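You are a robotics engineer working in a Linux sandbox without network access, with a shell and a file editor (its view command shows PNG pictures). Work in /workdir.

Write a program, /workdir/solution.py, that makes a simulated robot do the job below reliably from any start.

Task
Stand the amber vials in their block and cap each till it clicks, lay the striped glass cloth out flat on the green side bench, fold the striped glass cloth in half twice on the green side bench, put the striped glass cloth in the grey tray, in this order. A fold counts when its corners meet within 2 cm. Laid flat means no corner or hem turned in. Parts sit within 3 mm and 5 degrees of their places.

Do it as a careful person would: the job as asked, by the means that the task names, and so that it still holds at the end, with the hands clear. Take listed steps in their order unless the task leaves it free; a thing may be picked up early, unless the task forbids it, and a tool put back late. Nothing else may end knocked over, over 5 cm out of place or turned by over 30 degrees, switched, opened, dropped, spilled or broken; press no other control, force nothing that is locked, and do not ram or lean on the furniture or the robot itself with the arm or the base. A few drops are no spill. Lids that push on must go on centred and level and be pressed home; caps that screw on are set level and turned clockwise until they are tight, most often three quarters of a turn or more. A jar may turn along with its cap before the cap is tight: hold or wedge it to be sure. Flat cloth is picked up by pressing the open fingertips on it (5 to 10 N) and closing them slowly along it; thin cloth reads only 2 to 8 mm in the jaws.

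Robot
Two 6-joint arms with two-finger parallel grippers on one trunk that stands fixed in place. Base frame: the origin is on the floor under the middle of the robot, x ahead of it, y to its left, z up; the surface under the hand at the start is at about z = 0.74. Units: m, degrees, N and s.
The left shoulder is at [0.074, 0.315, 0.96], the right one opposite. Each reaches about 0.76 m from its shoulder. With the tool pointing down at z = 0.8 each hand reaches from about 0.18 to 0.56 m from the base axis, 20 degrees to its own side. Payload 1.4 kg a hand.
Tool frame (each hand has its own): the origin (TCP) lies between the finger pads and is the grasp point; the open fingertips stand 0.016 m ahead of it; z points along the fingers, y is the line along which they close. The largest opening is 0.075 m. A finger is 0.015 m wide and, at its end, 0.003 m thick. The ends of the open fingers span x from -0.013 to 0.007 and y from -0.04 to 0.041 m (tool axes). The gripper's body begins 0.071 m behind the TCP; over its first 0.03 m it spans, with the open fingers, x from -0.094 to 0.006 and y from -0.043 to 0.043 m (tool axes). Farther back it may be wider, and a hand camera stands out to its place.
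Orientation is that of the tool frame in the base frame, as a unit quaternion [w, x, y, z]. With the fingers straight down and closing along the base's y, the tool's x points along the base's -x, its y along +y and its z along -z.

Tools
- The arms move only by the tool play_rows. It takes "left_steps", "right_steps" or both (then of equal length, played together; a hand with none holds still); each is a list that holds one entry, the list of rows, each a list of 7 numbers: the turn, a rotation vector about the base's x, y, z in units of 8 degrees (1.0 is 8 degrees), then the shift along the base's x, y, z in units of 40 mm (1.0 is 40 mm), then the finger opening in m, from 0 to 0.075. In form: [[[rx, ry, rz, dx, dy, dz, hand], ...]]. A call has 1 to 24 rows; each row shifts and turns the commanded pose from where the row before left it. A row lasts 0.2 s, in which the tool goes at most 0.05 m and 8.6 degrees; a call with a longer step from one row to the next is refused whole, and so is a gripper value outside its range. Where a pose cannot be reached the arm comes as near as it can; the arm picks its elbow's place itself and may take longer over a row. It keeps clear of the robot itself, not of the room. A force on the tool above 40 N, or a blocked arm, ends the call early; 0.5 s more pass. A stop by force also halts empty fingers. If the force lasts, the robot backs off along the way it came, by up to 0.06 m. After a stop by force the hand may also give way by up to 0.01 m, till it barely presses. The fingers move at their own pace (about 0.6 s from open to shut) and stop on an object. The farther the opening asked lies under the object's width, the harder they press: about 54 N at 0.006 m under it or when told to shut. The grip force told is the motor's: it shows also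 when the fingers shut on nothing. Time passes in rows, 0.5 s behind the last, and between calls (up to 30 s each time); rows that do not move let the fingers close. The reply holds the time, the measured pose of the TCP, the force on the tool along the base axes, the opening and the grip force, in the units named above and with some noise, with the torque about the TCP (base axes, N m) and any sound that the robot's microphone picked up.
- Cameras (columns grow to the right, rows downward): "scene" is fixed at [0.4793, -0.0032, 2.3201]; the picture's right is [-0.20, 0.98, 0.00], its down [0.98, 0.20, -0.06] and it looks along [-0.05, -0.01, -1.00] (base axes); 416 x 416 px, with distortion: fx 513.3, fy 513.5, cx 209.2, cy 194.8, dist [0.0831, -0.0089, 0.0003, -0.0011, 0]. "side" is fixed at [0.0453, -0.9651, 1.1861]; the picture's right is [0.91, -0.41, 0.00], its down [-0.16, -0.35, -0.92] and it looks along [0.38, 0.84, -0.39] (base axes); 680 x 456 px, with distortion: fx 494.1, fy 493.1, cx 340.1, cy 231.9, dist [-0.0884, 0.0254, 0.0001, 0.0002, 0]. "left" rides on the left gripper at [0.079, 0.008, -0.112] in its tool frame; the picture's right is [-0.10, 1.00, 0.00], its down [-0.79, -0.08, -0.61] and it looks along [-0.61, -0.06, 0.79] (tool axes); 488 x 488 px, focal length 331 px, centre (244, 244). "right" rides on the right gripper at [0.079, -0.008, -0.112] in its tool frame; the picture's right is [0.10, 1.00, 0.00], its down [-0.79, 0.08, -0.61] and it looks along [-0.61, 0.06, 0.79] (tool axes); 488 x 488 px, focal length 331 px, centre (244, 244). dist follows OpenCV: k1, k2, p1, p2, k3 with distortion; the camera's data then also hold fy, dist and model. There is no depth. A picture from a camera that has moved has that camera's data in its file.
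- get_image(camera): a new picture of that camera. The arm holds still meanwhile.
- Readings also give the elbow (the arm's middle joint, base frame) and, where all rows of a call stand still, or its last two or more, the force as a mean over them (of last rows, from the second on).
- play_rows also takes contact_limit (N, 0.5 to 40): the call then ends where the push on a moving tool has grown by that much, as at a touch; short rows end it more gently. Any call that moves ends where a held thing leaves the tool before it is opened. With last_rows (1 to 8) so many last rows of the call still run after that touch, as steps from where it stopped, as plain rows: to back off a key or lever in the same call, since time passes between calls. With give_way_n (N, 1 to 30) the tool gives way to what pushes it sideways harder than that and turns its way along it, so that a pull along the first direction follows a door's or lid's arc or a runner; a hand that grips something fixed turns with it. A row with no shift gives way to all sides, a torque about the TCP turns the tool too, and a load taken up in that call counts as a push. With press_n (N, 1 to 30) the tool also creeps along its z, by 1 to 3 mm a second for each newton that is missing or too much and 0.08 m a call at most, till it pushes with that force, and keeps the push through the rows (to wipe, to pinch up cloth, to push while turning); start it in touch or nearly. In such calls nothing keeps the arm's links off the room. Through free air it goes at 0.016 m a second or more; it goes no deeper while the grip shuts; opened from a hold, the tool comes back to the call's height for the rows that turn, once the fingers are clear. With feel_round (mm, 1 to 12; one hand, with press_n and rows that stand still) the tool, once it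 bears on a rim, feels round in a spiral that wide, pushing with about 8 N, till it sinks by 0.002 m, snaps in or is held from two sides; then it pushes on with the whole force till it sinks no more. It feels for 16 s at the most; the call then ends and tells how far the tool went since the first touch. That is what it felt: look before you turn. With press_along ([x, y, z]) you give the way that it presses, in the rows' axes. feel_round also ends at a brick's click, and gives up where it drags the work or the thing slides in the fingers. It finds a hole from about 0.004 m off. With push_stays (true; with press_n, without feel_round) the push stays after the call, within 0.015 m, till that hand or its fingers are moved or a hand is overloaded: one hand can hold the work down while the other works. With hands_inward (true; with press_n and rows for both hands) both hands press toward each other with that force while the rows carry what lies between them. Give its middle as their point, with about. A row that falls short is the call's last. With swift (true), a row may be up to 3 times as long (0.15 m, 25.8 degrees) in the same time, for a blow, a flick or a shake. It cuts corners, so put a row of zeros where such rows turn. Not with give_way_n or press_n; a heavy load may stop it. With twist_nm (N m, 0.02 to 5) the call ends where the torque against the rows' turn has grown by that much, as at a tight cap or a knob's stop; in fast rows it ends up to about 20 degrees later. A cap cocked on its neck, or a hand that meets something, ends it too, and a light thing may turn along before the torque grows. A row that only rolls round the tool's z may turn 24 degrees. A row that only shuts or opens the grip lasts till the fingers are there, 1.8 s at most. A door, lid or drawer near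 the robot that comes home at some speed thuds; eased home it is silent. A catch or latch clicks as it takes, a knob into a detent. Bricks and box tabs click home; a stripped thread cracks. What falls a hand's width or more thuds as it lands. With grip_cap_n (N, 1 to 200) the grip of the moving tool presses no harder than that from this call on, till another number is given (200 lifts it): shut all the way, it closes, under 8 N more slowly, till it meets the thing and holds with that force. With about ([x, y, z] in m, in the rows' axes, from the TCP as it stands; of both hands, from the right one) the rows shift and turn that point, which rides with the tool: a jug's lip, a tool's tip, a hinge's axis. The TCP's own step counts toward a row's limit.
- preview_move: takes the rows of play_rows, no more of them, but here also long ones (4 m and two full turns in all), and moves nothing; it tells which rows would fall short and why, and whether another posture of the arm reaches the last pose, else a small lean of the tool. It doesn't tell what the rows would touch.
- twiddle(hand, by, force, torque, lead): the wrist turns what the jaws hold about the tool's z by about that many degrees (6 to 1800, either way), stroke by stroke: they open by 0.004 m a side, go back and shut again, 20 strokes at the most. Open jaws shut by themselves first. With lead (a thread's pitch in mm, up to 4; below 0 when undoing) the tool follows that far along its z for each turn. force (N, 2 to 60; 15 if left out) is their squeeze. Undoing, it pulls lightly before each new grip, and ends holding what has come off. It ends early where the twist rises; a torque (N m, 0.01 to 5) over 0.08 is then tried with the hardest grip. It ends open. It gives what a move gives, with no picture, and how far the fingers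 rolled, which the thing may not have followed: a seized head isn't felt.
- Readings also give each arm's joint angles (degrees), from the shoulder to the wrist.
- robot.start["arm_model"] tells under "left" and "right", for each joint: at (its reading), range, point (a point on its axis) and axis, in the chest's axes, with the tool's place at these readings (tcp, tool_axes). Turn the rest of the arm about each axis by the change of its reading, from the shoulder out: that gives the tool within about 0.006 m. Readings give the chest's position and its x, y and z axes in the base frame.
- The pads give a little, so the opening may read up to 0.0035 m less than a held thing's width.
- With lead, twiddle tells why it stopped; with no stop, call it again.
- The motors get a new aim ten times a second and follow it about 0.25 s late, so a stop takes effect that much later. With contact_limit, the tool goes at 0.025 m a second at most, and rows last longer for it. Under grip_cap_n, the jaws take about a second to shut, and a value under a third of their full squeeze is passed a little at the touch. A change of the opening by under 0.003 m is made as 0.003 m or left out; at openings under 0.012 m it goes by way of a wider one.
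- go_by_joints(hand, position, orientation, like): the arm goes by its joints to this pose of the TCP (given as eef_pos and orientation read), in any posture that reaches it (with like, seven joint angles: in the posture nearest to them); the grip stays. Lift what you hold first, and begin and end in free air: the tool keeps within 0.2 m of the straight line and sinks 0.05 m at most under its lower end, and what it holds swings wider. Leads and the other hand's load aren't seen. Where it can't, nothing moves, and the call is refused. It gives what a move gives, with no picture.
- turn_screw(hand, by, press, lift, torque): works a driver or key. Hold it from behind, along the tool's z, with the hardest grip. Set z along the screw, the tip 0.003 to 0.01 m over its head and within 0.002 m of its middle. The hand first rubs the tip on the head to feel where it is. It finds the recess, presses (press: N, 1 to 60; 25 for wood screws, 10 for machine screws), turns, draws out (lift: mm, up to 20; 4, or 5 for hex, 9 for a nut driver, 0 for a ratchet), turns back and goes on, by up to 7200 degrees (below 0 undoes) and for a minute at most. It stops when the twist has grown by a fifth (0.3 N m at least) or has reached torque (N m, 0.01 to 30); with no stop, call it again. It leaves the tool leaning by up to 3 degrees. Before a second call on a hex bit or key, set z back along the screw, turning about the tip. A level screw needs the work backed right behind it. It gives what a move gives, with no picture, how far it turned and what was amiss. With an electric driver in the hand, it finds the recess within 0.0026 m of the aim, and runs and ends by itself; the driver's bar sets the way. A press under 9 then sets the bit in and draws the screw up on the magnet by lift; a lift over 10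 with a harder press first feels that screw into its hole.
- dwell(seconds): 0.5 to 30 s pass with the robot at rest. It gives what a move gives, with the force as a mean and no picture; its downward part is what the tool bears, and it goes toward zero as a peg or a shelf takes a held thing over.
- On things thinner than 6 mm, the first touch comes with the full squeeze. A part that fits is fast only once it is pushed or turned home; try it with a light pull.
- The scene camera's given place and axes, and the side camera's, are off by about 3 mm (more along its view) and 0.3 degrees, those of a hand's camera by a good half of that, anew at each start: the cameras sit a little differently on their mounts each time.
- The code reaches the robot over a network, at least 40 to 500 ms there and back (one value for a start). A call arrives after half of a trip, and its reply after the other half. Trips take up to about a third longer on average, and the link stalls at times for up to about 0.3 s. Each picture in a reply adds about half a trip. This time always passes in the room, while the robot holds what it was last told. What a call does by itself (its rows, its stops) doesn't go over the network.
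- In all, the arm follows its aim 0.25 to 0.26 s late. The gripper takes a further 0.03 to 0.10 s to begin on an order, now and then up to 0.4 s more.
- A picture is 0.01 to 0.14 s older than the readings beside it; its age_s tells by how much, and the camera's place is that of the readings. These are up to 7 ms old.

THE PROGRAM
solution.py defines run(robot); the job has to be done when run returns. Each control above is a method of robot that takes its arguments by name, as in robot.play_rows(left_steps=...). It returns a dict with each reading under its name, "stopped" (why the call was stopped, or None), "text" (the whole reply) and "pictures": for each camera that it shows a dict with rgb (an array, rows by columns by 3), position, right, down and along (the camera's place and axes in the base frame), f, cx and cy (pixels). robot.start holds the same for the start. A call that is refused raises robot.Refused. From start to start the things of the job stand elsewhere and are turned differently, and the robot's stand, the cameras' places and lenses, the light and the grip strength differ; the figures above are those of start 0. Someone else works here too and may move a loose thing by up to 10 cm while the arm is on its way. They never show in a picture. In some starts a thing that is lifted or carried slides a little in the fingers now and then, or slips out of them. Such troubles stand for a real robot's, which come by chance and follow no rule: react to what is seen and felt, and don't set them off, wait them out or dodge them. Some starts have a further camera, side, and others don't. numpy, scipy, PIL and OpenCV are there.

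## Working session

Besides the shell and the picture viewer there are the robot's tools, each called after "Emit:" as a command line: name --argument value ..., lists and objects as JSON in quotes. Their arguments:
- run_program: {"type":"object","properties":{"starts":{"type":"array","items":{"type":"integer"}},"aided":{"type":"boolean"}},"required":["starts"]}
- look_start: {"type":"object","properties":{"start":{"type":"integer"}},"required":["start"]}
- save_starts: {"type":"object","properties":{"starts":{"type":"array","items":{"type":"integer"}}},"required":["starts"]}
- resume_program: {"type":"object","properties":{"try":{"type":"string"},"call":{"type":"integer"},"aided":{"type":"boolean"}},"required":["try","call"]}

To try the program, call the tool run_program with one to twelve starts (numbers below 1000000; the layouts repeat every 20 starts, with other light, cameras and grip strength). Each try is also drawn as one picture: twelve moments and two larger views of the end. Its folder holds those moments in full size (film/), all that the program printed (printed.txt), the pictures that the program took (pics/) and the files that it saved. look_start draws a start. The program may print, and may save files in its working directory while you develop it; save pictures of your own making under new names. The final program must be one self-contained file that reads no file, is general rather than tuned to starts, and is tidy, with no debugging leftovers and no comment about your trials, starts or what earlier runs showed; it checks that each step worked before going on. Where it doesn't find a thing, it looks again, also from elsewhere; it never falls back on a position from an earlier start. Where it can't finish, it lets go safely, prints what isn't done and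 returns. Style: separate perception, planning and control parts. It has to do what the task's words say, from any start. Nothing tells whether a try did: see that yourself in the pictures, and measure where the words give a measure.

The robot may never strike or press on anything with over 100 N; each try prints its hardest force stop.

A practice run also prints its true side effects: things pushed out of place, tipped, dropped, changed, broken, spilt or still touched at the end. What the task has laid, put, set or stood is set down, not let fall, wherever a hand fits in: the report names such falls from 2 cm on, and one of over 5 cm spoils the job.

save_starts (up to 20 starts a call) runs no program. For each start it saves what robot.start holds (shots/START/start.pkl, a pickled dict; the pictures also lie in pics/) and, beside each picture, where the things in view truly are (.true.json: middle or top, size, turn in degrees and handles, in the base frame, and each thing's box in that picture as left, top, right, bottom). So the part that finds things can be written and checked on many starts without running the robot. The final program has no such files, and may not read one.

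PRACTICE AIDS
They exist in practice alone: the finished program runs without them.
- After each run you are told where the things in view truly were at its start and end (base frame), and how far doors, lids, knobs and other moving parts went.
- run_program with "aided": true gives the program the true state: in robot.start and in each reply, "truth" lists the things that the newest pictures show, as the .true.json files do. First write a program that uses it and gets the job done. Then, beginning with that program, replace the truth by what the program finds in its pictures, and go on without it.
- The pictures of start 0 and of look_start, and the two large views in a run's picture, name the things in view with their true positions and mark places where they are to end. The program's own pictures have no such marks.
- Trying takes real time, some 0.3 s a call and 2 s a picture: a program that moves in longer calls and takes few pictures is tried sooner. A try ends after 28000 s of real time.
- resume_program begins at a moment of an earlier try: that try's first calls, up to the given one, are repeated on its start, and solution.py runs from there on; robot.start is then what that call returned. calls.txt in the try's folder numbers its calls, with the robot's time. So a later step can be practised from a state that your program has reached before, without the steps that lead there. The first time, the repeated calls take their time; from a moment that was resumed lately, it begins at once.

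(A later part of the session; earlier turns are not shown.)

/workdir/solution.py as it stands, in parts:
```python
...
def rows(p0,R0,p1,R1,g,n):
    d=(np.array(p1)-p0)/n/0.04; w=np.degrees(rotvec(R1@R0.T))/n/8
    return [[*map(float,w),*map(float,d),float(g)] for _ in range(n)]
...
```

```bash
cd /workdir; ls runs; cat runs/*3_start0/printed.txt | cut -c1-220; ls -l --time-style=full-iso runs/*/log.pkl
```

```text
002_start0
003_start0
003_start10
003_start6
t 2.0 cmd [0.342 0.38  0.921] err [-5.5  1.6  0.7] [ 0.05  0.58 -0.24] F [-0.2, 0.3, 0.2] None []
t 3.0 cmd [0.342 0.38  0.921] err [-5.5  1.6  0.7] [ 0.05  0.58 -0.24] F [-0.8, -0.6, -0.3] None []
t 4.0 cmd [0.342 0.38  0.921] err [-5.4  1.5  0.7] [ 0.05  0.58 -0.24] F [-0.6, -0.2, 0.8] None []
t 5.0 cmd [0.342 0.38  0.921] err [-5.4  1.5  0.7] [ 0.05  0.58 -0.24] F [-0.8, 0.2, 0.6] None []
t 5.9 cmd [0.342 0.38  0.921] err [-5.3  1.5  0.8] [ 0.05  0.58 -0.24] F [-0.7, 0.4, -0.5] None []
t 6.9 cmd [0.343 0.38  0.921] err [-5.   1.7  0.7] [ 0.05  0.58 -0.24] F [-1.1, 0.4, -0.3] None []
t 7.9 cmd [0.344 0.38  0.921] err [-5.7  1.8  0.7] [ 0.05  0.58 -0.24] F [-1.3, -0.6, 0.8] None []
t 8.8 cmd [0.345 0.38  0.921] err [-4.7  1.5  0.6] [ 0.07  0.47 -0.24] F [-1.5, 0.1, -0.5] None []
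t 9.8 cmd [0.346 0.38  0.921] err [-5.1  1.7  0.7] [ 0.07  0.47 -0.24] F [-0.6, -0.1, -1.7] None []
t 10.8 cmd [0.347 0.38  0.921] err [-4.9  2.   0.5] [ 0.07  0.47 -0.24] F [-1.8, 0.1, 0.0] None []
t 11.8 cmd [0.348 0.38  0.921] err [-4.9  1.2  0.6] [ 0.07  0.47 -0.24] F [-1.6, -0.9, -0.5] None []
t 12.7 cmd [0.348 0.381 0.921] err [-4.9  0.5  0.6] [ 0.07  0.47 -0.24] F [-0.8, 0.1, 0.1] None []
t 13.7 cmd [0.348 0.382 0.921] err [-4.7  0.1  0.5] [ 0.07  0.47 -0.12] F [-0.9, 0.6, -0.8] None []
t 14.6 cmd [0.348 0.383 0.921] err [-4.7 -0.6  0.6] [ 0.07  0.47 -0.12] F [-1.2, -0.2, 0.0] None []
t 15.6 cmd [0.348 0.384 0.921] err [-3.4 -0.6  0.4] [ 0.08  0.35 -0.01] F [-0.4, -0.2, 0.3] None []
t 16.6 cmd [0.348 0.385 0.921] err [-3.5 -1.5  0.4] [ 0.19  0.37 -0.12] F [-0.9, -1.0, 0.0] None []
t 17.6 cmd [0.348 0.386 0.921] err [-3.9 -1.5  0.5] [ 0.19  0.37 -0.12] F [-1.8, -1.6, -0.7] None []
t 18.6 cmd [0.348 0.386 0.922] err [-2.4 -1.   0.7] [ 0.23  0.02 -0.12] F [-1.4, -0.1, -0.3] None []
t 19.5 cmd [0.348 0.386 0.923] err [-2.3 -1.  -0.3] [ 0.23  0.02 -0.12] F [-0.9, -0.4, 0.0] None []
t 20.5 cmd [0.348 0.386 0.924] err [-0.8 -0.5  0.2] [ 0.25 -0.2  -0.12] F [-1.7, -0.8, -0.5] None []
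t 21.4 cmd [0.348 0.386 0.925] err [-1.6 -0.7 -0.6] [ 0.24 -0.09 -0.12] F [-0.5, -0.3, 0.8] None []
t 22.4 cmd [0.348 0.386 0.926] err [-1.3 -0.6 -1.2] [ 0.24 -0.09 -0.12] F [-0.6, -0.8, -1.2] None []
t 23.4 cmd [0.348 0.386 0.927] err [-1.4 -0.6 -1.7] [ 0.24 -0.09 -0.12] F [-1.3, 0.1, -0.7] None []
t 24.4 cmd [0.348 0.386 0.926] err [-1.4 -0.5 -0.6] [ 0.24 -0.09 -0.12] F [-0.3, -0.6, 0.2] None []
t 25.3 cmd [0.348 0.386 0.925] err [-0.7 -0.9 -0.1] [ 0.25 -0.2  -0.24] F [-0.7, 0.3, 0.6] None []
t 26.3 cmd [0.348 0.386 0.924] err [-1.  -0.5  1.1] [ 0.25 -0.2  -0.12] F [-0.7, -0.3, -0.7] None []
t 27.3 cmd [0.348 0.386 0.923] err [-1.   0.   2.1] [ 0.25 -0.2  -0.12] F [-0.4, -0.1, -0.3] None []
t 28.2 cmd [0.348 0.386 0.922] err [-0.8  0.1  3. ] [ 0.25 -0.2  -0.12] F [-0.7, 0.4, 0.4] None []
t 29.2 cmd [0.348 0.386 0.921] err [-0.9  0.1  4. ] [ 0.25 -0.2  -0.12] F [0.1, -0.9, 0.7] None []
t 30.6 cmd [0.4014 0.373  0.85  ] err [-4.6027 -1.5171  2.3   ] [ 0.37  0.34 -0.69] F [-1.0, -1.4, 0.0] None []
t 32.7 cmd [0.3697 0.2669 0.8586] err [ 1.0267 -1.0192 -3.0201] [-0.51  0.44 -0.31] F [0.3, 0.0, -0.7] None []
t 34.7 cmd [0.369  0.3493 0.85  ] err [-0.9282 -0.1181 -2.5   ] [0.35 0.56 0.08] F [0.6, -0.8, -1.1] None []
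t 37.6 cmd [0.4389 0.3548 0.8652] err [0.3817 0.9122 2.3389] [ 0.68 -0.98 -0.66] F [1.1, 0.2, -0.6] None []
t 39.3 cmd [0.3979 0.3125 0.8673] err [-0.1287  0.2483 -1.8963] [-0.84  0.52 -0.12] F [2.3, -0.3, 0.7] None []
t 43.9 cmd [0.4083 0.4106 0.9084] err [-0.4465 -0.0244 -4.4158] [-0.78  0.7   0.72] F [-0.1, -0.2, 0.4] None []
t 47.4 cmd [0.376  0.3107 0.9233] err [ 1.4167  4.1736 -2.7556] [ 0.26  0.67 -0.18] F [2.1, 0.7, 0.5] None []
t 48.8 cmd [0.3769 0.3207 0.8575] err [-0.6417 -0.8515 -1.6686] [-0.1   1.06 -0.44] F [2.8, 0.3, 0.0] None []
t 52.1 cmd [0.3731 0.4352 0.85  ] err [-0.298 -0.016  2.3  ] [ 0.66 -0.27  0.11] F [-1.3, 0.4, -0.2] None []
t 54.5 cmd [0.342  0.3494 0.85  ] err [ 0.3145  1.1011 -1.    ] [-0.4   0.73 -0.14] F [0.6, 0.0, -0.3] None []
t 56.2 cmd [0.3919 0.3556 0.8719] err [-0.6412  0.6537  1.9078] [ 0.86 -0.34 -0.5 ] F [-1.7, 0.3, -1.1] None []
t 58.1 cmd [0.3187 0.397  0.8538] err [-0.3633  0.0524 -0.1143] [0.1  0.66 0.15] F [2.0, 0.4, -0.4] None []
t 60.3 cmd [0.3732 0.4403 0.85  ] err [-2.363  1.443  1.8  ] [ 0.39 -0.17  0.46] F [-1.4, 0.0, 0.2] None []
t 65.0 cmd [0.4253 0.3598 0.8624] err [-0.4329  1.5617  2.9019] [ 0.52 -0.65 -0.66] F [-1.6, -0.6, 0.5] None []
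t 68.0 cmd [0.3664 0.3804 0.85  ] err [-1.9006  3.2997 -1.3   ] [0.05 0.9  0.72] F [1.1, 0.2, 0.3] None []
t 69.7 cmd [0.3911 0.4025 0.898 ] err [-2.326   0.4808  3.1643] [-0.09 -0.88  0.78] F [-2.2, -0.3, 0.2] None []
t 71.4 cmd [0.3262 0.43   0.8973] err [-1.0542  1.3547 -0.9908] [0.16 1.01 0.27] F [1.4, 1.0, -0.2] None []
t 73.0 cmd [0.392  0.3778 0.9361] err [-3.5863  2.0185  1.6414] [-0.47 -1.01 -0.09] F [-2.0, -0.4, -0.9] None []
t 75.2 cmd [0.3288 0.3731 0.85  ] err [-0.7852  0.6837 -0.2   ] [ 0.22  0.59 -0.04] F [1.0, -0.5, 0.0] None []
t 76.9 cmd [0.3439 0.3116 0.85  ] err [-1.7015  1.0485  0.9   ] [-0.57 -0.55 -0.16] F [-0.1, 0.2, 0.6] None []
t 78.7 cmd [0.3791 0.308  0.9007] err [-1.5565  0.5715  1.6774] [ 0.32 -0.74 -0.47] F [-1.3, -0.5, -0.8] None []
t 81.2 cmd [0.3103 0.37   0.8907] err [-0.1478  1.0369  1.2315] [0.14 0.87 0.31] F [1.1, 0.7, -0.3] None []
t 83.5 cmd [0.3287 0.4536 0.8926] err [-1.4783  0.1579  0.768 ] [ 0.4  -0.01  0.48] F [-0.8, -1.0, -0.1] None []
t 84.7 cmd [0.3423 0.4902 0.8768] err [-1.4107 -0.054   1.857 ] [0.73 0.01 0.22] F [-1.5, -1.1, -0.3] None []
-rw-r--r-- 1 agent agent 20299312 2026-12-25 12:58:53.584305162 +0000 runs/003_start0/log.pkl
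-rw-r--r-- 1 agent agent 20318803 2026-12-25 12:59:21.464303910 +0000 runs/003_start10/log.pkl
-rw-r--r-- 1 agent agent 20307955 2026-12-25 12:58:56.312305040 +0000 runs/003_start6/log.pkl
```

```bash
cd /workdir; cat > dev/mo.py <<'E'
import sys,cv2,numpy as np
# usage: mo.py out cols size files...
out,cols,size=sys.argv[1],int(sys.argv[2]),int(sys.argv[3])
ims=[]
for f in sys.argv[4:]:
    im=cv2.imread(f); s=size/max(im.shape[:2]); im=cv2.resize(im,None,fx=s,fy=s,interpolation=cv2.INTER_CUBIC if s>1 else cv2.INTER_AREA)
    c=np.zeros((size,size,3),np.uint8); c[:im.shape[0],:im.shape[1]]=im[:size,:size]
    p=f.split('/'); cv2.putText(c,(p[1] if len(p)>2 else '')+' '+p[-1][:-4],(4,14),0,0.45,(0,255,255),1); ims.append(c)
while len(ims)%cols: ims.append(np.zeros((size,size,3),np.uint8))
cv2.imwrite(out,np.vstack([np.hstack(ims[i:i+cols]) for i in range(0,len(ims),cols)]))
E
python3 dev/mo.py dev/v.png 3 488 $(ls runs/003_start0/pics/0[3-9]*left.png | head -6)
```

```text
(no output)
```

View /workdir/dev/v.png

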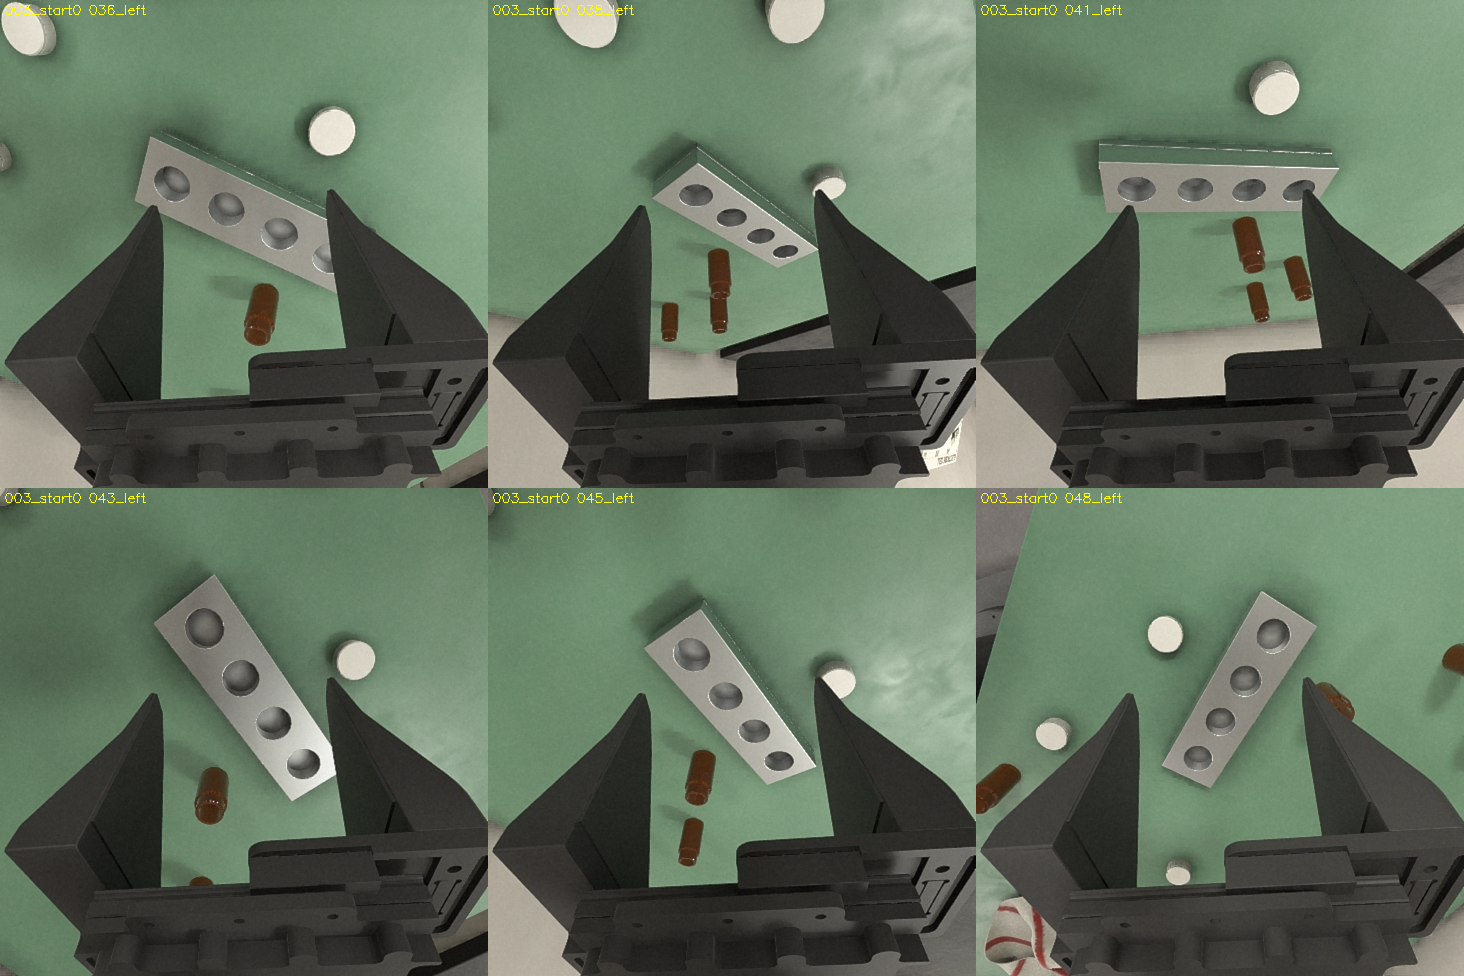

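```bash
cd /workdir; mkdir -p src; cat > src/a_geom.py <<'E'
import cv2
import numpy as np
from scipy import ndimage
from scipy.optimize import least_squares, linear_sum_assignment
from scipy.spatial.transform import Rotation

# =====================================================================================================
# Geometry and kinematics
# =====================================================================================================

HANDS = ("left", "right")
UP = np.array([0.0, 0.0, 1.0])
DOWN = np.diag([-1.0, 1.0, -1.0])


def vec(*values):
    return np.array(values, float)


def unit(v):
    v = np.asarray(v, float)
    return v / max(np.linalg.norm(v), 1e-12)


def norm(v):
    return float(np.linalg.norm(v))


def at_height(p, z):
    return vec(p[0], p[1], z)


def rot(v):
    return cv2.Rodrigues(np.asarray(v, float))[0]


def rotvec(R):
    return Rotation.from_matrix(R).as_rotvec()


def wrap(degrees):
    return (degrees + 180.0) % 360.0 - 180.0


def bearing(v):
    return float(np.degrees(np.arctan2(v[1], v[0])))


def direction(degrees):
    return vec(np.cos(np.radians(degrees)), np.sin(np.radians(degrees)), 0.0)


def tool_axes(heading, tilt=0.0, roll=0.0):
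    """Fingers down, swung by tilt toward the heading (where the hand camera looks), rolled about the heading."""
    h, t, r = np.radians([heading, tilt, roll])
    return rot([0, 0, h]) @ rot([r, 0, 0]) @ rot([0, -t, 0]) @ DOWN


class Kinematics:
    """One arm's joint chain, from the arm model that the robot reports."""

    def __init__(self, model, chest):
        used = [0, 1, 3, 4, 5, 6]
        points = np.array(model["point"], float)[used] + chest
        axes = np.array([unit(model["axis"][i]) for i in used])
        tcp, R = np.array(model["tcp"], float) + chest, np.array(model["tool_axes"], float).T
        for j, angle in enumerate(np.radians(np.array(model["at"])[used])):
            back = rot(-angle * axes[j])
            points[j + 1:] = points[j] + (points[j + 1:] - points[j]) @ back.T
            axes[j + 1:] = axes[j + 1:] @ back.T
            tcp, R = points[j] + back @ (tcp - points[j]), back @ R
        self.points, self.axes, self.tcp, self.R = points, np.round(axes), tcp, np.round(R)
        self.limits = np.radians(np.array(model["range"], float)[used])
        self.base = points[0, :2]
        self.wrist = vec(points[5, 0], points[0, 1], points[5, 2])
        self.wrist_in_tool = self.R.T @ (self.wrist - tcp)

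    def chain(self, q):
        """Joint points, joint axes, TCP and tool axes at joint angles q (radians)."""
        R, shift = np.eye(3), np.zeros(3)
        points, axes = np.empty((6, 3)), np.empty((6, 3))
        for j in range(6):
            points[j], axes[j] = R @ self.points[j] + shift, R @ self.axes[j]
            R = R @ rot(q[j] * self.axes[j])
            shift = points[j] - R @ self.points[j]
        return points, axes, R @ self.tcp + shift, R @ self.R

    def forward(self, q):
        return self.chain(q)[2:]

    def solve(self, p, R):
        """Joint angles for a tool pose, and how far (degrees) the tightest joint stays inside its range."""
        P = self.points
        wrist = p + R @ self.wrist_in_tool
        out = wrist[:2] - self.base
        swing = np.arctan2(out[1], out[0])
        local = rot([0, 0, -swing]) @ R
        pitch = np.arctan2(local[0, 2], local[2, 2]) % (2 * np.pi)
        yaw = np.arccos(np.clip(local[1, 2] * self.R[1, 2], -1, 1))
        rest = (rot([0, pitch, 0]) @ rot(yaw * self.axes[4])).T @ local @ self.R.T
        roll = np.arctan2(rest[0, 2], rest[0, 0])
        last = self.wrist[2] - P[3, 2]
        r = np.hypot(*out) - (P[1, 0] - P[0, 0]) - last * np.sin(pitch)
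        z = wrist[2] - P[1, 2] - last * np.cos(pitch)
        upper, fore = P[2, 2] - P[1, 2], np.hypot(*(P[3] - P[2])[[0, 2]])
        cosine = (r * r + z * z - upper ** 2 - fore ** 2) / (2 * upper * fore)
        bend = np.arccos(np.clip(cosine, -1, 1))
        shoulder = np.arctan2(r, z) - np.arctan2(fore * np.sin(bend), upper + fore * np.cos(bend))
        elbow = bend - np.arctan2(*(P[3] - P[2])[[0, 2]])
        q = vec(swing * self.axes[0, 2], shoulder, elbow, pitch - shoulder - elbow, yaw, roll)
        margin = min((q - self.limits[:, 0]).min(), (self.limits[:, 1] - q).min(), (bend - 0.2) / 2)
        return q, float(np.degrees(margin)) - 100 * max(cosine - 1, 0)

    def margin(self, p, R):
        return self.solve(p, R)[1]

    def radial(self, p):
        return bearing(np.asarray(p)[:2] - self.base)

    def distance(self, p):
        return norm(np.asarray(p)[:2] - self.base)
E
cat > dev/t_k.py <<'E'
exec(open('src/a_geom.py').read())
import pickle
np.set_printoptions(precision=3, suppress=True, linewidth=180)
L=pickle.load(open('runs/003_start0/log.pkl','rb'))
s=L[0][2]
K={h:Kinematics(s['arm_model'][h],np.array(s['chest position'])) for h in HANDS}
def quatR(q): return Rotation.from_quat([q[1],q[2],q[3],q[0]]).as_matrix()
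for h in HANDS:
    q,m=K[h].solve(np.array(s[h+'_eef_pos']),quatR(s[h+'_orientation'])); print(np.degrees(q),s[h+'_joint angles'],m,K[h].forward(q)[0])
k=K['left']
# joint-level tracking error
p,R=np.array(s['left_eef_pos']),quatR(s['left_orientation'])
qp=k.solve(p,R)[0]
for n,a,r in L[1:]:
    if n!='play_rows': continue
    for row in a['left_steps'][0]:
        qp=k.solve(p,R)[0]
        p=p+np.array(row[3:6])*0.04; R=rot(np.radians(np.array(row[:3])*8))@R
    qc=k.solve(p,R)[0]; qm=k.solve(np.array(r['left_eef_pos']),quatR(r['left_orientation']))[0]
    if r['t']>29 and r['t']<62: print(np.degrees(qc-qp).round(1),np.degrees(qm-qc).round(2))
print('max reach by tilt / height')
for z in [0.75,0.8,0.9,1.0,1.1,1.2,1.3,1.4,1.5]:
    out=[]
    for t in [-15,0,15,30,40,50,60,75,90]:
        ok=[r for r in np.arange(0.05,0.8,0.005) if k.margin(vec(0.06+r,0.3,z),tool_axes(0,t))>2]
        out.append(f'{t}:{min(ok):.2f}-{max(ok):.2f}' if ok else f'{t}:   --    ')
    print(z,*out)
E
python3 dev/t_k.py
```

```text
[-46.835   3.902 103.294  72.446  91.124 -46.609] [-46.9, 3.9, 0.0, 103.3, 72.4, 91.1, -46.7] 15.554216212719355 [0.213 0.515 0.968]
[47.078 22.825 79.226 77.446 89.531 46.851] [47.1, 22.8, 0.0, 79.2, 77.4, 89.5, 46.9] 10.554174511516875 [ 0.271 -0.023  0.97 ]
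[ 0.   0.   0.1 -0.1  0.   0. ] [ 0.05 -0.6  -0.19  0.52  0.19 -0.07]
[-0.6  4.9 -2.9 -0.8 -2.8  3.8] [ 0.28 -0.92  0.96  0.23  0.5  -0.37]
[ 5.2 -1.   1.1  1.   5.4  8.6] [-0.17  0.76 -0.24 -0.32 -0.64 -0.43]
[-2.2 -0.3  0.8 -1.9 -2.  -7.5] [ 0.24  0.56 -0.05  0.05  0.48  0.16]
[-1.   4.3 -6.4  5.2 -2.4  2.6] [ 0.13 -1.04  0.85 -0.88  0.5  -0.41]
[ 2.4 -5.6  7.2 -5.7  2.8  2.4] [-0.41  0.73 -0.41  0.31 -0.81 -0.46]
[ 0.  -0.9  1.2 -0.6  0.9 -5.9] [-0.34  1.02 -0.62  0.46 -0.74  0.33]
[ 0.3 -1.2  1.3 -0.3 -0.5  6.1] [-0.48  1.06 -0.73  0.25  0.36 -0.62]
[-0.7 -1.9  7.6 -9.9  0.3  2.1] [ 0.15  0.93 -0.78  0.87 -0.06 -0.3 ]
[-1.5  0.7 -0.8  1.3 -1.3 -7.5] [ 0.24 -0.7   0.42 -0.28  0.55  0.3 ]
[ 2.5 -1.1  1.3 -0.3  3.2  7.3] [-0.44  0.77 -0.72  0.63 -0.51 -0.44]
[-1.1  6.4 -9.7  8.3 -1.9  1.6] [ 0.28 -0.7   0.51 -0.3   0.8  -0.14]
[-3.7 -4.   5.6 -4.  -4.  -7. ] [ 0.19  0.38 -0.46  0.59  0.45  0.24]
[-0.   1.4 -1.7  0.9  0.1 -5.7] [-0.23 -0.75  0.56 -0.17  0.32  0.17]
max reach by tilt / height
0.75 -15:0.05-0.42 0:0.07-0.48 15:0.13-0.55 30:0.19-0.61 40:0.23-0.65 50:0.27-0.68 60:0.33-0.71 75:0.47-0.74 90:0.59-0.74
0.8 -15:0.05-0.41 0:0.05-0.48 15:0.08-0.54 30:0.16-0.60 40:0.22-0.64 50:0.27-0.68 60:0.30-0.71 75:0.43-0.74 90:0.57-0.75
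0.9 -15:0.05-0.35 0:0.05-0.44 15:0.05-0.51 30:0.05-0.58 40:0.09-0.62 50:0.14-0.67 60:0.18-0.70 75:0.32-0.75 90:0.48-0.77
1.0 -15:   --     0:0.11-0.33 15:0.07-0.46 30:0.06-0.53 40:0.07-0.58 50:0.10-0.63 60:0.12-0.67 75:0.20-0.73 90:0.30-0.76
1.1 -15:   --     0:   --     15:   --     30:0.13-0.45 40:0.09-0.51 50:0.10-0.56 60:0.12-0.62 75:0.15-0.69 90:0.19-0.73
1.2 -15:   --     0:   --     15:   --     30:   --     40:0.26-0.35 50:0.14-0.45 60:0.12-0.52 75:0.15-0.61 90:0.17-0.68
1.3 -15:   --     0:   --     15:   --     30:   --     40:   --     50:   --     60:0.26-0.32 75:0.15-0.49 90:0.17-0.59
1.4 -15:   --     0:   --     15:   --     30:   --     40:   --     50:   --     60:   --     75:   --     90:0.17-0.42
1.5 -15:   --     0:   --     15:   --     30:   --     40:   --     50:   --     60:   --     75:   --     90:   --    
```

```bash
cd /workdir; cat > src/c_ctrl.py <<'E'


# =====================================================================================================
# Control
# =====================================================================================================

OPEN = 0.075
ROW_SHIFT, ROW_TURN, ROWS_PER_CALL = 0.04, 8.0, 24


class Trouble(Exception):
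    """A step that did not work."""


class Arms:
    """Moves the two hands and keeps track of what they were told and of what they read."""

    def __init__(self, robot):
        self.robot = robot
        self.reading = robot.start
        chest = np.array(robot.start["chest position"], float)
        self.kin = {h: Kinematics(robot.start["arm_model"][h], chest) for h in HANDS}
        self.aim = {h: self.pose(h) for h in HANDS}
        self.jaws = {h: OPEN for h in HANDS}
        self.heard = ""

    def pose(self, hand):
        w, x, y, z = self.reading[hand + "_orientation"]
        return np.array(self.reading[hand + "_eef_pos"], float), Rotation.from_quat([x, y, z, w]).as_matrix()

    def opening(self, hand):
        return float(self.reading[hand + "_opening"])

    def force(self, hand):
        return np.array(self.reading[hand + "_force"], float)

    def play(self, tracks, **options):
        """Runs one (position, axes, opening) per row and hand. Tells why it stopped, if it did."""
        self.heard = ""
        for first in range(0, len(next(iter(tracks.values()))), ROWS_PER_CALL):
            steps = {}
            for hand, track in tracks.items():
                (p0, R0), rows = self.aim[hand], []
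                for p, R, jaws in track[first:first + ROWS_PER_CALL]:
                    turn = np.degrees(rotvec(R @ R0.T)) / ROW_TURN
                    rows.append([float(v) for v in (*turn, *((p - p0) / ROW_SHIFT), np.clip(jaws, 0, OPEN))])
                    p0, R0 = p, R
                steps[hand + "_steps"] = [rows]
                self.aim[hand], self.jaws[hand] = (p0, R0), rows[-1][6]
            self.reading = reply = self.robot.play_rows(**steps, **options)
            self.heard += reply["text"]
            for hand in tracks:
                short = any(key.startswith(hand + " hand") for key in reply)
                if reply["stopped"] or short or "press_n" in options or "give_way_n" in options:
                    self.aim[hand] = self.pose(hand)
            if reply["stopped"]:
                return reply["stopped"]
        return None

    def line(self, hand, start, end, count):
        """Poses from start to end: straight where the arm can, else by way of its joints."""
        (p0, R0), (p1, R1), kin = start, end, self.kin[hand]
        turn, parts = rotvec(R1 @ R0.T), np.arange(1, count + 1) / count
        poses = [(p0 + (p1 - p0) * s, rot(turn * s) @ R0) for s in parts]
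        (q0, m0), (q1, m1) = kin.solve(p0, R0), kin.solve(p1, R1)
        if min(kin.margin(p, R) for p, R in poses) < min(m0, m1, 0.5) - 0.2:
            poses = [kin.forward(q0 + (q1 - q0) * s) for s in parts]
        return poses

    def plan(self, stations, speed, turn_speed):
        """Rows through stations, each {hand: (position, axes[, opening])}; the hands arrive together."""
        hands = [h for h in HANDS if any(h in station for station in stations)]
        tracks = {h: [] for h in hands}
        at, jaws = {h: self.aim[h] for h in hands}, dict(self.jaws)
        for station in stations:
            goal = {h: (np.asarray(station[h][0], float), station[h][1]) if h in station else at[h] for h in hands}
            jaws.update({h: station[h][2] for h in station if len(station[h]) > 2})
            count = 1
            while True:
                lines = {h: self.line(h, at[h], goal[h], count) for h in hands}
                excess = max(max(norm(b[0] - a[0]) / (0.2 * speed),
                                 np.degrees(norm(rotvec(b[1] @ a[1].T))) / (0.2 * turn_speed))
                             for h in hands for a, b in zip([at[h]] + lines[h], lines[h]))
                if excess <= 1.0:
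                    break
                count = max(count + 1, int(np.ceil(count * excess)))
            for h in hands:
                tracks[h] += [(p, R, jaws[h]) for p, R in lines[h]]
            at = goal
        return tracks

    def through(self, stations, speed=0.2, turn_speed=40.0, **options):
        return self.play(self.plan(stations, speed, turn_speed), **options)

    def move(self, hand, p, R=None, jaws=None, speed=0.2, **options):
        R = self.aim[hand][1] if R is None else R
        return self.through([{hand: (p, R, self.jaws[hand] if jaws is None else jaws)}], speed, **options)

    def shift(self, hand, by, **options):
        return self.move(hand, self.aim[hand][0] + by, **options)

    def hold(self, hand, rows=2, jaws=None, **options):
        p, R = self.aim[hand]
        return self.play({hand: [(p, R, self.jaws[hand] if jaws is None else jaws)] * rows}, **options)
E
cat > dev/x_log.py <<'E'


import pickle, time, json
np.set_printoptions(precision=4, suppress=True, linewidth=160)
_LOG=open('note.txt','w')
def note(*a):
    print(*a,file=_LOG); _LOG.flush()
class Log:
    def __init__(s,robot):
        s.r=robot; s.Refused=robot.Refused; s.start=robot.start; s.log=[('start',{},s.slim(robot.start))]; s.n=0; s.truth=robot.start.get('truth'); s.t0=time.time()
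    def slim(s,r):
        r=dict(r); r['pictures']={c:{k:v for k,v in p.items() if k!='rgb'} for c,p in r.get('pictures',{}).items()}; return r
    def __getattr__(s,n):
        def f(**k):
            t=time.time()
            r=getattr(s.r,n)(**k); r['real']=time.time()-t; s.log.append((n,k,s.slim(r))); s.n+=1
            if r.get('truth'): s.truth=r['truth']
            ex={a:b for a,b in r.items() if not (a.startswith(('left_','right_','chest')) or 'allow a turn' in a or a in('text','t','truth','pictures','real','taken')) and b is not None}
            if ex: note('   #%d t=%s %s'%(s.n,r.get('t'),n),ex)
            return r
        return f
    def save(s):
        pickle.dump(s.log,open('log.pkl','wb')); note('real time',time.time()-s.t0)
    def thing(s,name): return [t for t in s.truth if name in t['name']]
E
cat > dev/e1.py <<'E'

def run(robot):
    R=Log(robot)
    try: go(R)
    finally: R.save()
def go(R):
    A=Arms(R)
    def st(tag):
        c=R.thing('cloth')
        note(tag,'#',R.n,'t',A.reading['t'],*[(h,A.pose(h)[0],A.opening(h),A.force(h)) for h in HANDS],'\n     ',c and (c[0]['own_corners'],c[0]['lies_open']))
    def pics(*cs):
        for c in cs: R.get_image(camera=c)
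    c=np.array(R.thing('cloth')[0]['own_corners'])
    h='left'
    p=c[3]; cen=np.array(R.thing('cloth')[0]['centre'])
    p=p+0.012*unit(at_height(cen-p,0))
    Rm=tool_axes(A.kin[h].radial(p),10)
    A.through([{'right':(vec(0.25,-0.4,1.0),tool_axes(0,20))}])
    A.move(h,at_height(p,0.85),Rm,0.04)
    pics(h)
    A.move(h,at_height(p,0.79))
    pics(h); st('above')
    note(A.move(h,at_height(p,0.73),contact_limit=4)); st('touch')
    pics(h)
    A.hold(h,3,press_n=6); st('press')
    p0,R0=A.aim[h]
    A.play({h:[(p0,R0,g) for g in np.linspace(0.04,0,8)]},press_n=6); st('closed')
    pics(h)
    A.shift(h,vec(0,0,0.1)); pics(h,'scene'); st('lift')
    A.move(h,vec(0.42,0.05,1.35),tool_axes(-35,90)); R.dwell(seconds=2); pics('scene','side',h); st('high')
    A.move('right',vec(0.2,-0.25,1.0),tool_axes(50,45)); pics('right')
    A.move('right',vec(0.2,-0.25,0.95),tool_axes(50,30)); pics('right')
E
cat src/a_geom.py src/c_ctrl.py dev/x_log.py dev/e1.py > solution.py
```

```text
(no output)
```

Emit:
run_program --starts '[0]' --aided true

```text
start 0: the program ran to its end; ended at 24 s after 22 calls; force stops 0; side effects: none; picture: runs/004_start0/film.png
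truly, at the start (base frame, m): amber vial middle [0.515, 0.42, 0.766], turned 52.0 degrees; amber vial middle [0.289, 0.198, 0.766], turned 8.0 degrees; amber vial middle [0.665, 0.475, 0.766], turned -99.0 degrees; amber vial middle [0.597, 0.507, 0.766], turned 42.0 degrees; white snap cap middle [0.367, 0.4, 0.746], turned 42.0 degrees; white snap cap middle [0.497, 0.167, 0.746], turned -69.0 degrees; white snap cap middle [0.316, 0.267, 0.746], turned 51.0 degrees; white snap cap middle [0.392, 0.197, 0.746], turned -103.0 degrees; striped glass cloth middle [0.489, -0.044, 0.763], its own corners [[0.587, -0.025, 0.741], [0.57, -0.131, 0.741], [0.483, -0.042, 0.785], [0.416, 0.075, 0.742]], 23% lying open; grey tray top [0.472, -0.409, 0.744], turned -94.0 degrees; long vial block middle [0.442, 0.38, 0.751], turned -90.0 degrees
truly, at the end (base frame, m): amber vial middle [0.515, 0.42, 0.766], turned 52.0 degrees; amber vial middle [0.289, 0.198, 0.766], turned 8.0 degrees; amber vial middle [0.665, 0.475, 0.766], turned -99.0 degrees; amber vial middle [0.597, 0.507, 0.766], turned 42.0 degrees; white snap cap middle [0.367, 0.4, 0.746], turned 42.0 degrees; white snap cap middle [0.497, 0.167, 0.746], turned -69.0 degrees; white snap cap middle [0.316, 0.267, 0.746], turned 51.0 degrees; striped glass cloth middle [0.454, 0.046, 0.756], its own corners [[0.582, -0.016, 0.741], [0.54, -0.126, 0.741], [0.36, 0.061, 0.754], [0.319, 0.157, 0.741]], 27% lying open; green side bench top [0.542, 0.01, 0.74], turned -90.0 degrees; grey tray top [0.472, -0.409, 0.744], turned -94.0 degrees; grey tray middle [0.472, -0.409, 0.755], turned -94.0 degrees
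```

```bash
cd /workdir; d=$(ls -d runs/*_start0 | tail -1); cat $d/note.txt | cut -c1-330; python3 dev/mo.py dev/v.png 4 420 $(ls $d/pics/*.png | grep -v 000_)
```

```text
above # 5 t 6.8 ('left', array([0.4245, 0.0631, 0.7977]), 0.0402, array([0.3, 0.8, 1.7])) ('right', array([ 0.2465, -0.3993,  0.9979]), 0.0749, array([-0.3,  1.1,  0.5])) 
      ([[0.587, -0.025, 0.741], [0.57, -0.131, 0.741], [0.483, -0.042, 0.785], [0.416, 0.075, 0.742]], 0.23)
   #6 t=9.5 play_rows {'stopped': "stopped in row 2 (left hand): the force on the tool changed by as much as was asked; the commanded pose now lies on the row's line, as far along as the tool got", 'stopped in row 2 (left hand)': "the force on the tool changed by as much as was asked; the commanded pose now lies on the row's lin
stopped in row 2 (left hand): the force on the tool changed by as much as was asked; the commanded pose now lies on the row's line, as far along as the tool got
touch # 6 t 9.5 ('left', array([0.4251, 0.0632, 0.7598]), 0.0402, array([-0.4,  0.4, -0.2])) ('right', array([ 0.2465, -0.3993,  0.998 ]), 0.0749, array([-0.2,  0.1, -0.6])) 
      ([[0.587, -0.025, 0.741], [0.57, -0.131, 0.741], [0.483, -0.042, 0.785], [0.416, 0.075, 0.742]], 0.23)
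press # 8 t 10.8 ('left', array([0.4251, 0.0624, 0.7593]), 0.0402, array([-1.3,  1.2,  2.9])) ('right', array([ 0.2466, -0.3993,  0.998 ]), 0.0749, array([-0.2,  0.2,  0. ])) 
      ([[0.587, -0.025, 0.741], [0.57, -0.131, 0.741], [0.483, -0.042, 0.785], [0.417, 0.075, 0.742]], 0.23)
closed # 9 t 13.6 ('left', array([0.4302, 0.0582, 0.759 ]), 0.0004, array([-2.1,  0.8,  6.3])) ('right', array([ 0.2466, -0.3993,  0.998 ]), 0.0749, array([ 0. , -1.3, -0.4])) 
      ([[0.587, -0.025, 0.741], [0.57, -0.131, 0.741], [0.483, -0.042, 0.785], [0.426, 0.065, 0.749]], 0.23)
lift # 13 t 14.9 ('left', array([0.4258, 0.0623, 0.8349]), 0.0, array([ 0.1, -0.2, -0.5])) ('right', array([ 0.2466, -0.3992,  0.998 ]), 0.0749, array([ 0.1, -0.2, -0.1])) 
      ([[0.587, -0.025, 0.741], [0.57, -0.131, 0.741], [0.477, -0.042, 0.786], [0.421, 0.068, 0.824]], 0.23)
   #14 t=17.9 play_rows {'stopped': 'stopped in row 11 (left hand): the held thing left the tool; the commanded pose is now the measured one', 'stopped in row 11 (left hand)': 'the held thing left the tool; the commanded pose is now the measured one'}
high # 18 t 17.9 ('left', array([0.4213, 0.054 , 1.2357]), 0.0, array([-0.4,  0.9, -1.5])) ('right', array([ 0.2466, -0.3993,  0.998 ]), 0.0749, array([0.1, 0.5, 0.2])) 
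      ([[0.582, -0.016, 0.741], [0.54, -0.126, 0.741], [0.36, 0.061, 0.754], [0.319, 0.157, 0.741]], 0.27)
real time 47.59996509552002
```

View /workdir/dev/v.png

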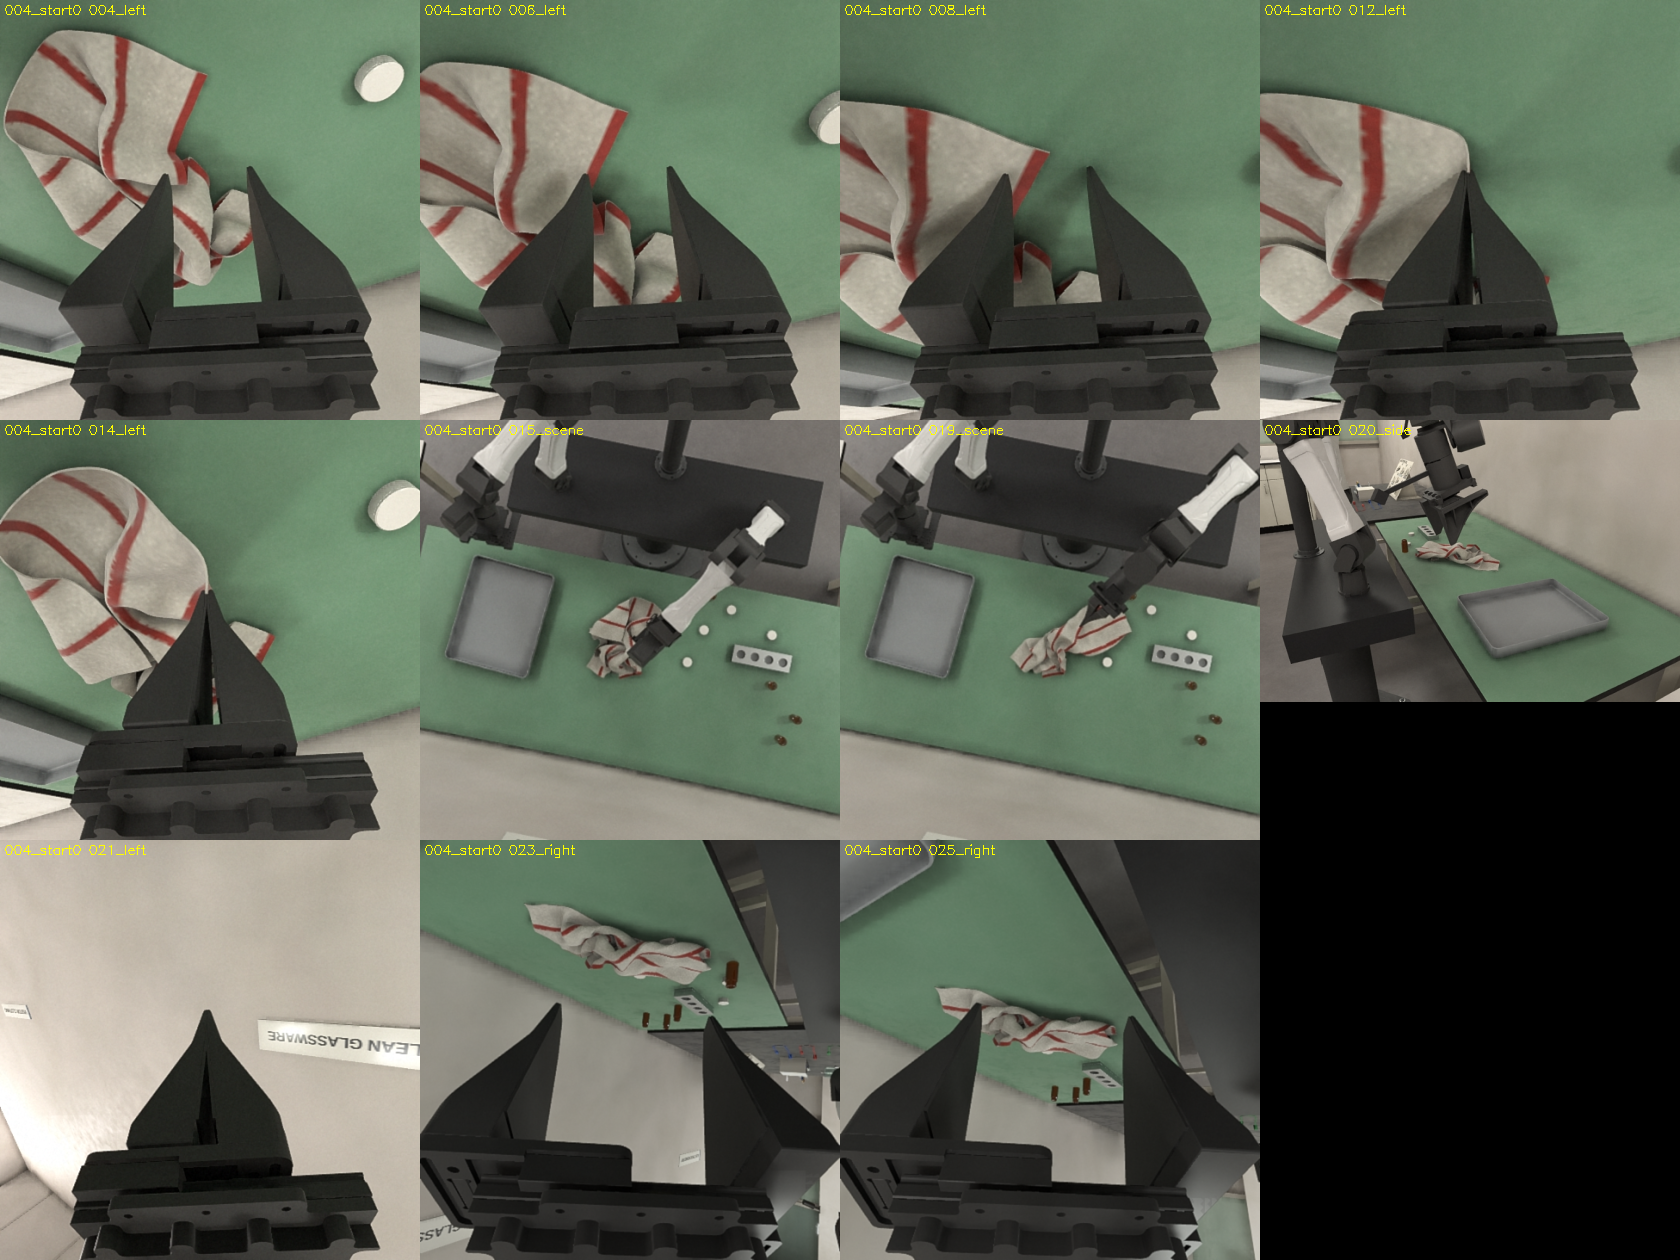

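```bash
cd /workdir; cat > dev/e1.py <<'E'

def run(robot):
    R=Log(robot)
    try: go(R)
    finally: R.save()
def go(R):
    A=Arms(R)
    def st(tag):
        c=R.thing('cloth')
        note(tag,'#',R.n,'t',A.reading['t'],*[(A.pose(h)[0].tolist(),A.opening(h),A.reading[h+'_gripper_force'],A.force(h).tolist()) for h in ['left']],'\n     ',c and (c[0]['own_corners'],c[0]['lies_open']))
    def pics(*cs):
        for c in cs: R.get_image(camera=c)
    c=np.array(R.thing('cloth')[0]['own_corners'])
    h='left'
    p=c[3]; cen=np.array(R.thing('cloth')[0]['centre'])
    p=p+0.035*unit(at_height(cen-p,0))
    Rm=tool_axes(A.kin[h].radial(p),15)
    A.through([{'right':(vec(0.25,-0.4,1.0),tool_axes(0,20))}])
    A.move(h,at_height(p,0.85),Rm,0.04)
    A.move(h,at_height(p,0.79))
    A.move(h,at_height(p,0.73),contact_limit=4); st('touch')
    pics(h)
    A.hold(h,3,press_n=6); st('press')
    p0,R0=A.aim[h]
    A.play({h:[(p0,R0,g) for g in np.linspace(0.04,0,8)]},press_n=6); st('closed')
    A.shift(h,vec(0,0,0.1)); pics(h,'scene'); st('lift')
    t=vec(0.42,cen[1],1.36)
    A.move(h,t,tool_axes(A.kin[h].radial(t),90),speed=0.15); R.dwell(seconds=2); pics('scene'); st('high')
    A.move('right',vec(0.2,-0.35,1.0),tool_axes(bearing(t-vec(0.2,-0.35,1.0)),45)); pics('right')
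E
cat src/a_geom.py src/c_ctrl.py dev/x_log.py dev/e1.py > solution.py; sed -i "s/if not (a.startswith(('left_','right_','chest'))/if not (a.startswith(('left_','right_','chest','stopped in'))/" dev/x_log.py;  cat src/a_geom.py src/c_ctrl.py dev/x_log.py dev/e1.py > solution.py
```

```text
(no output)
```

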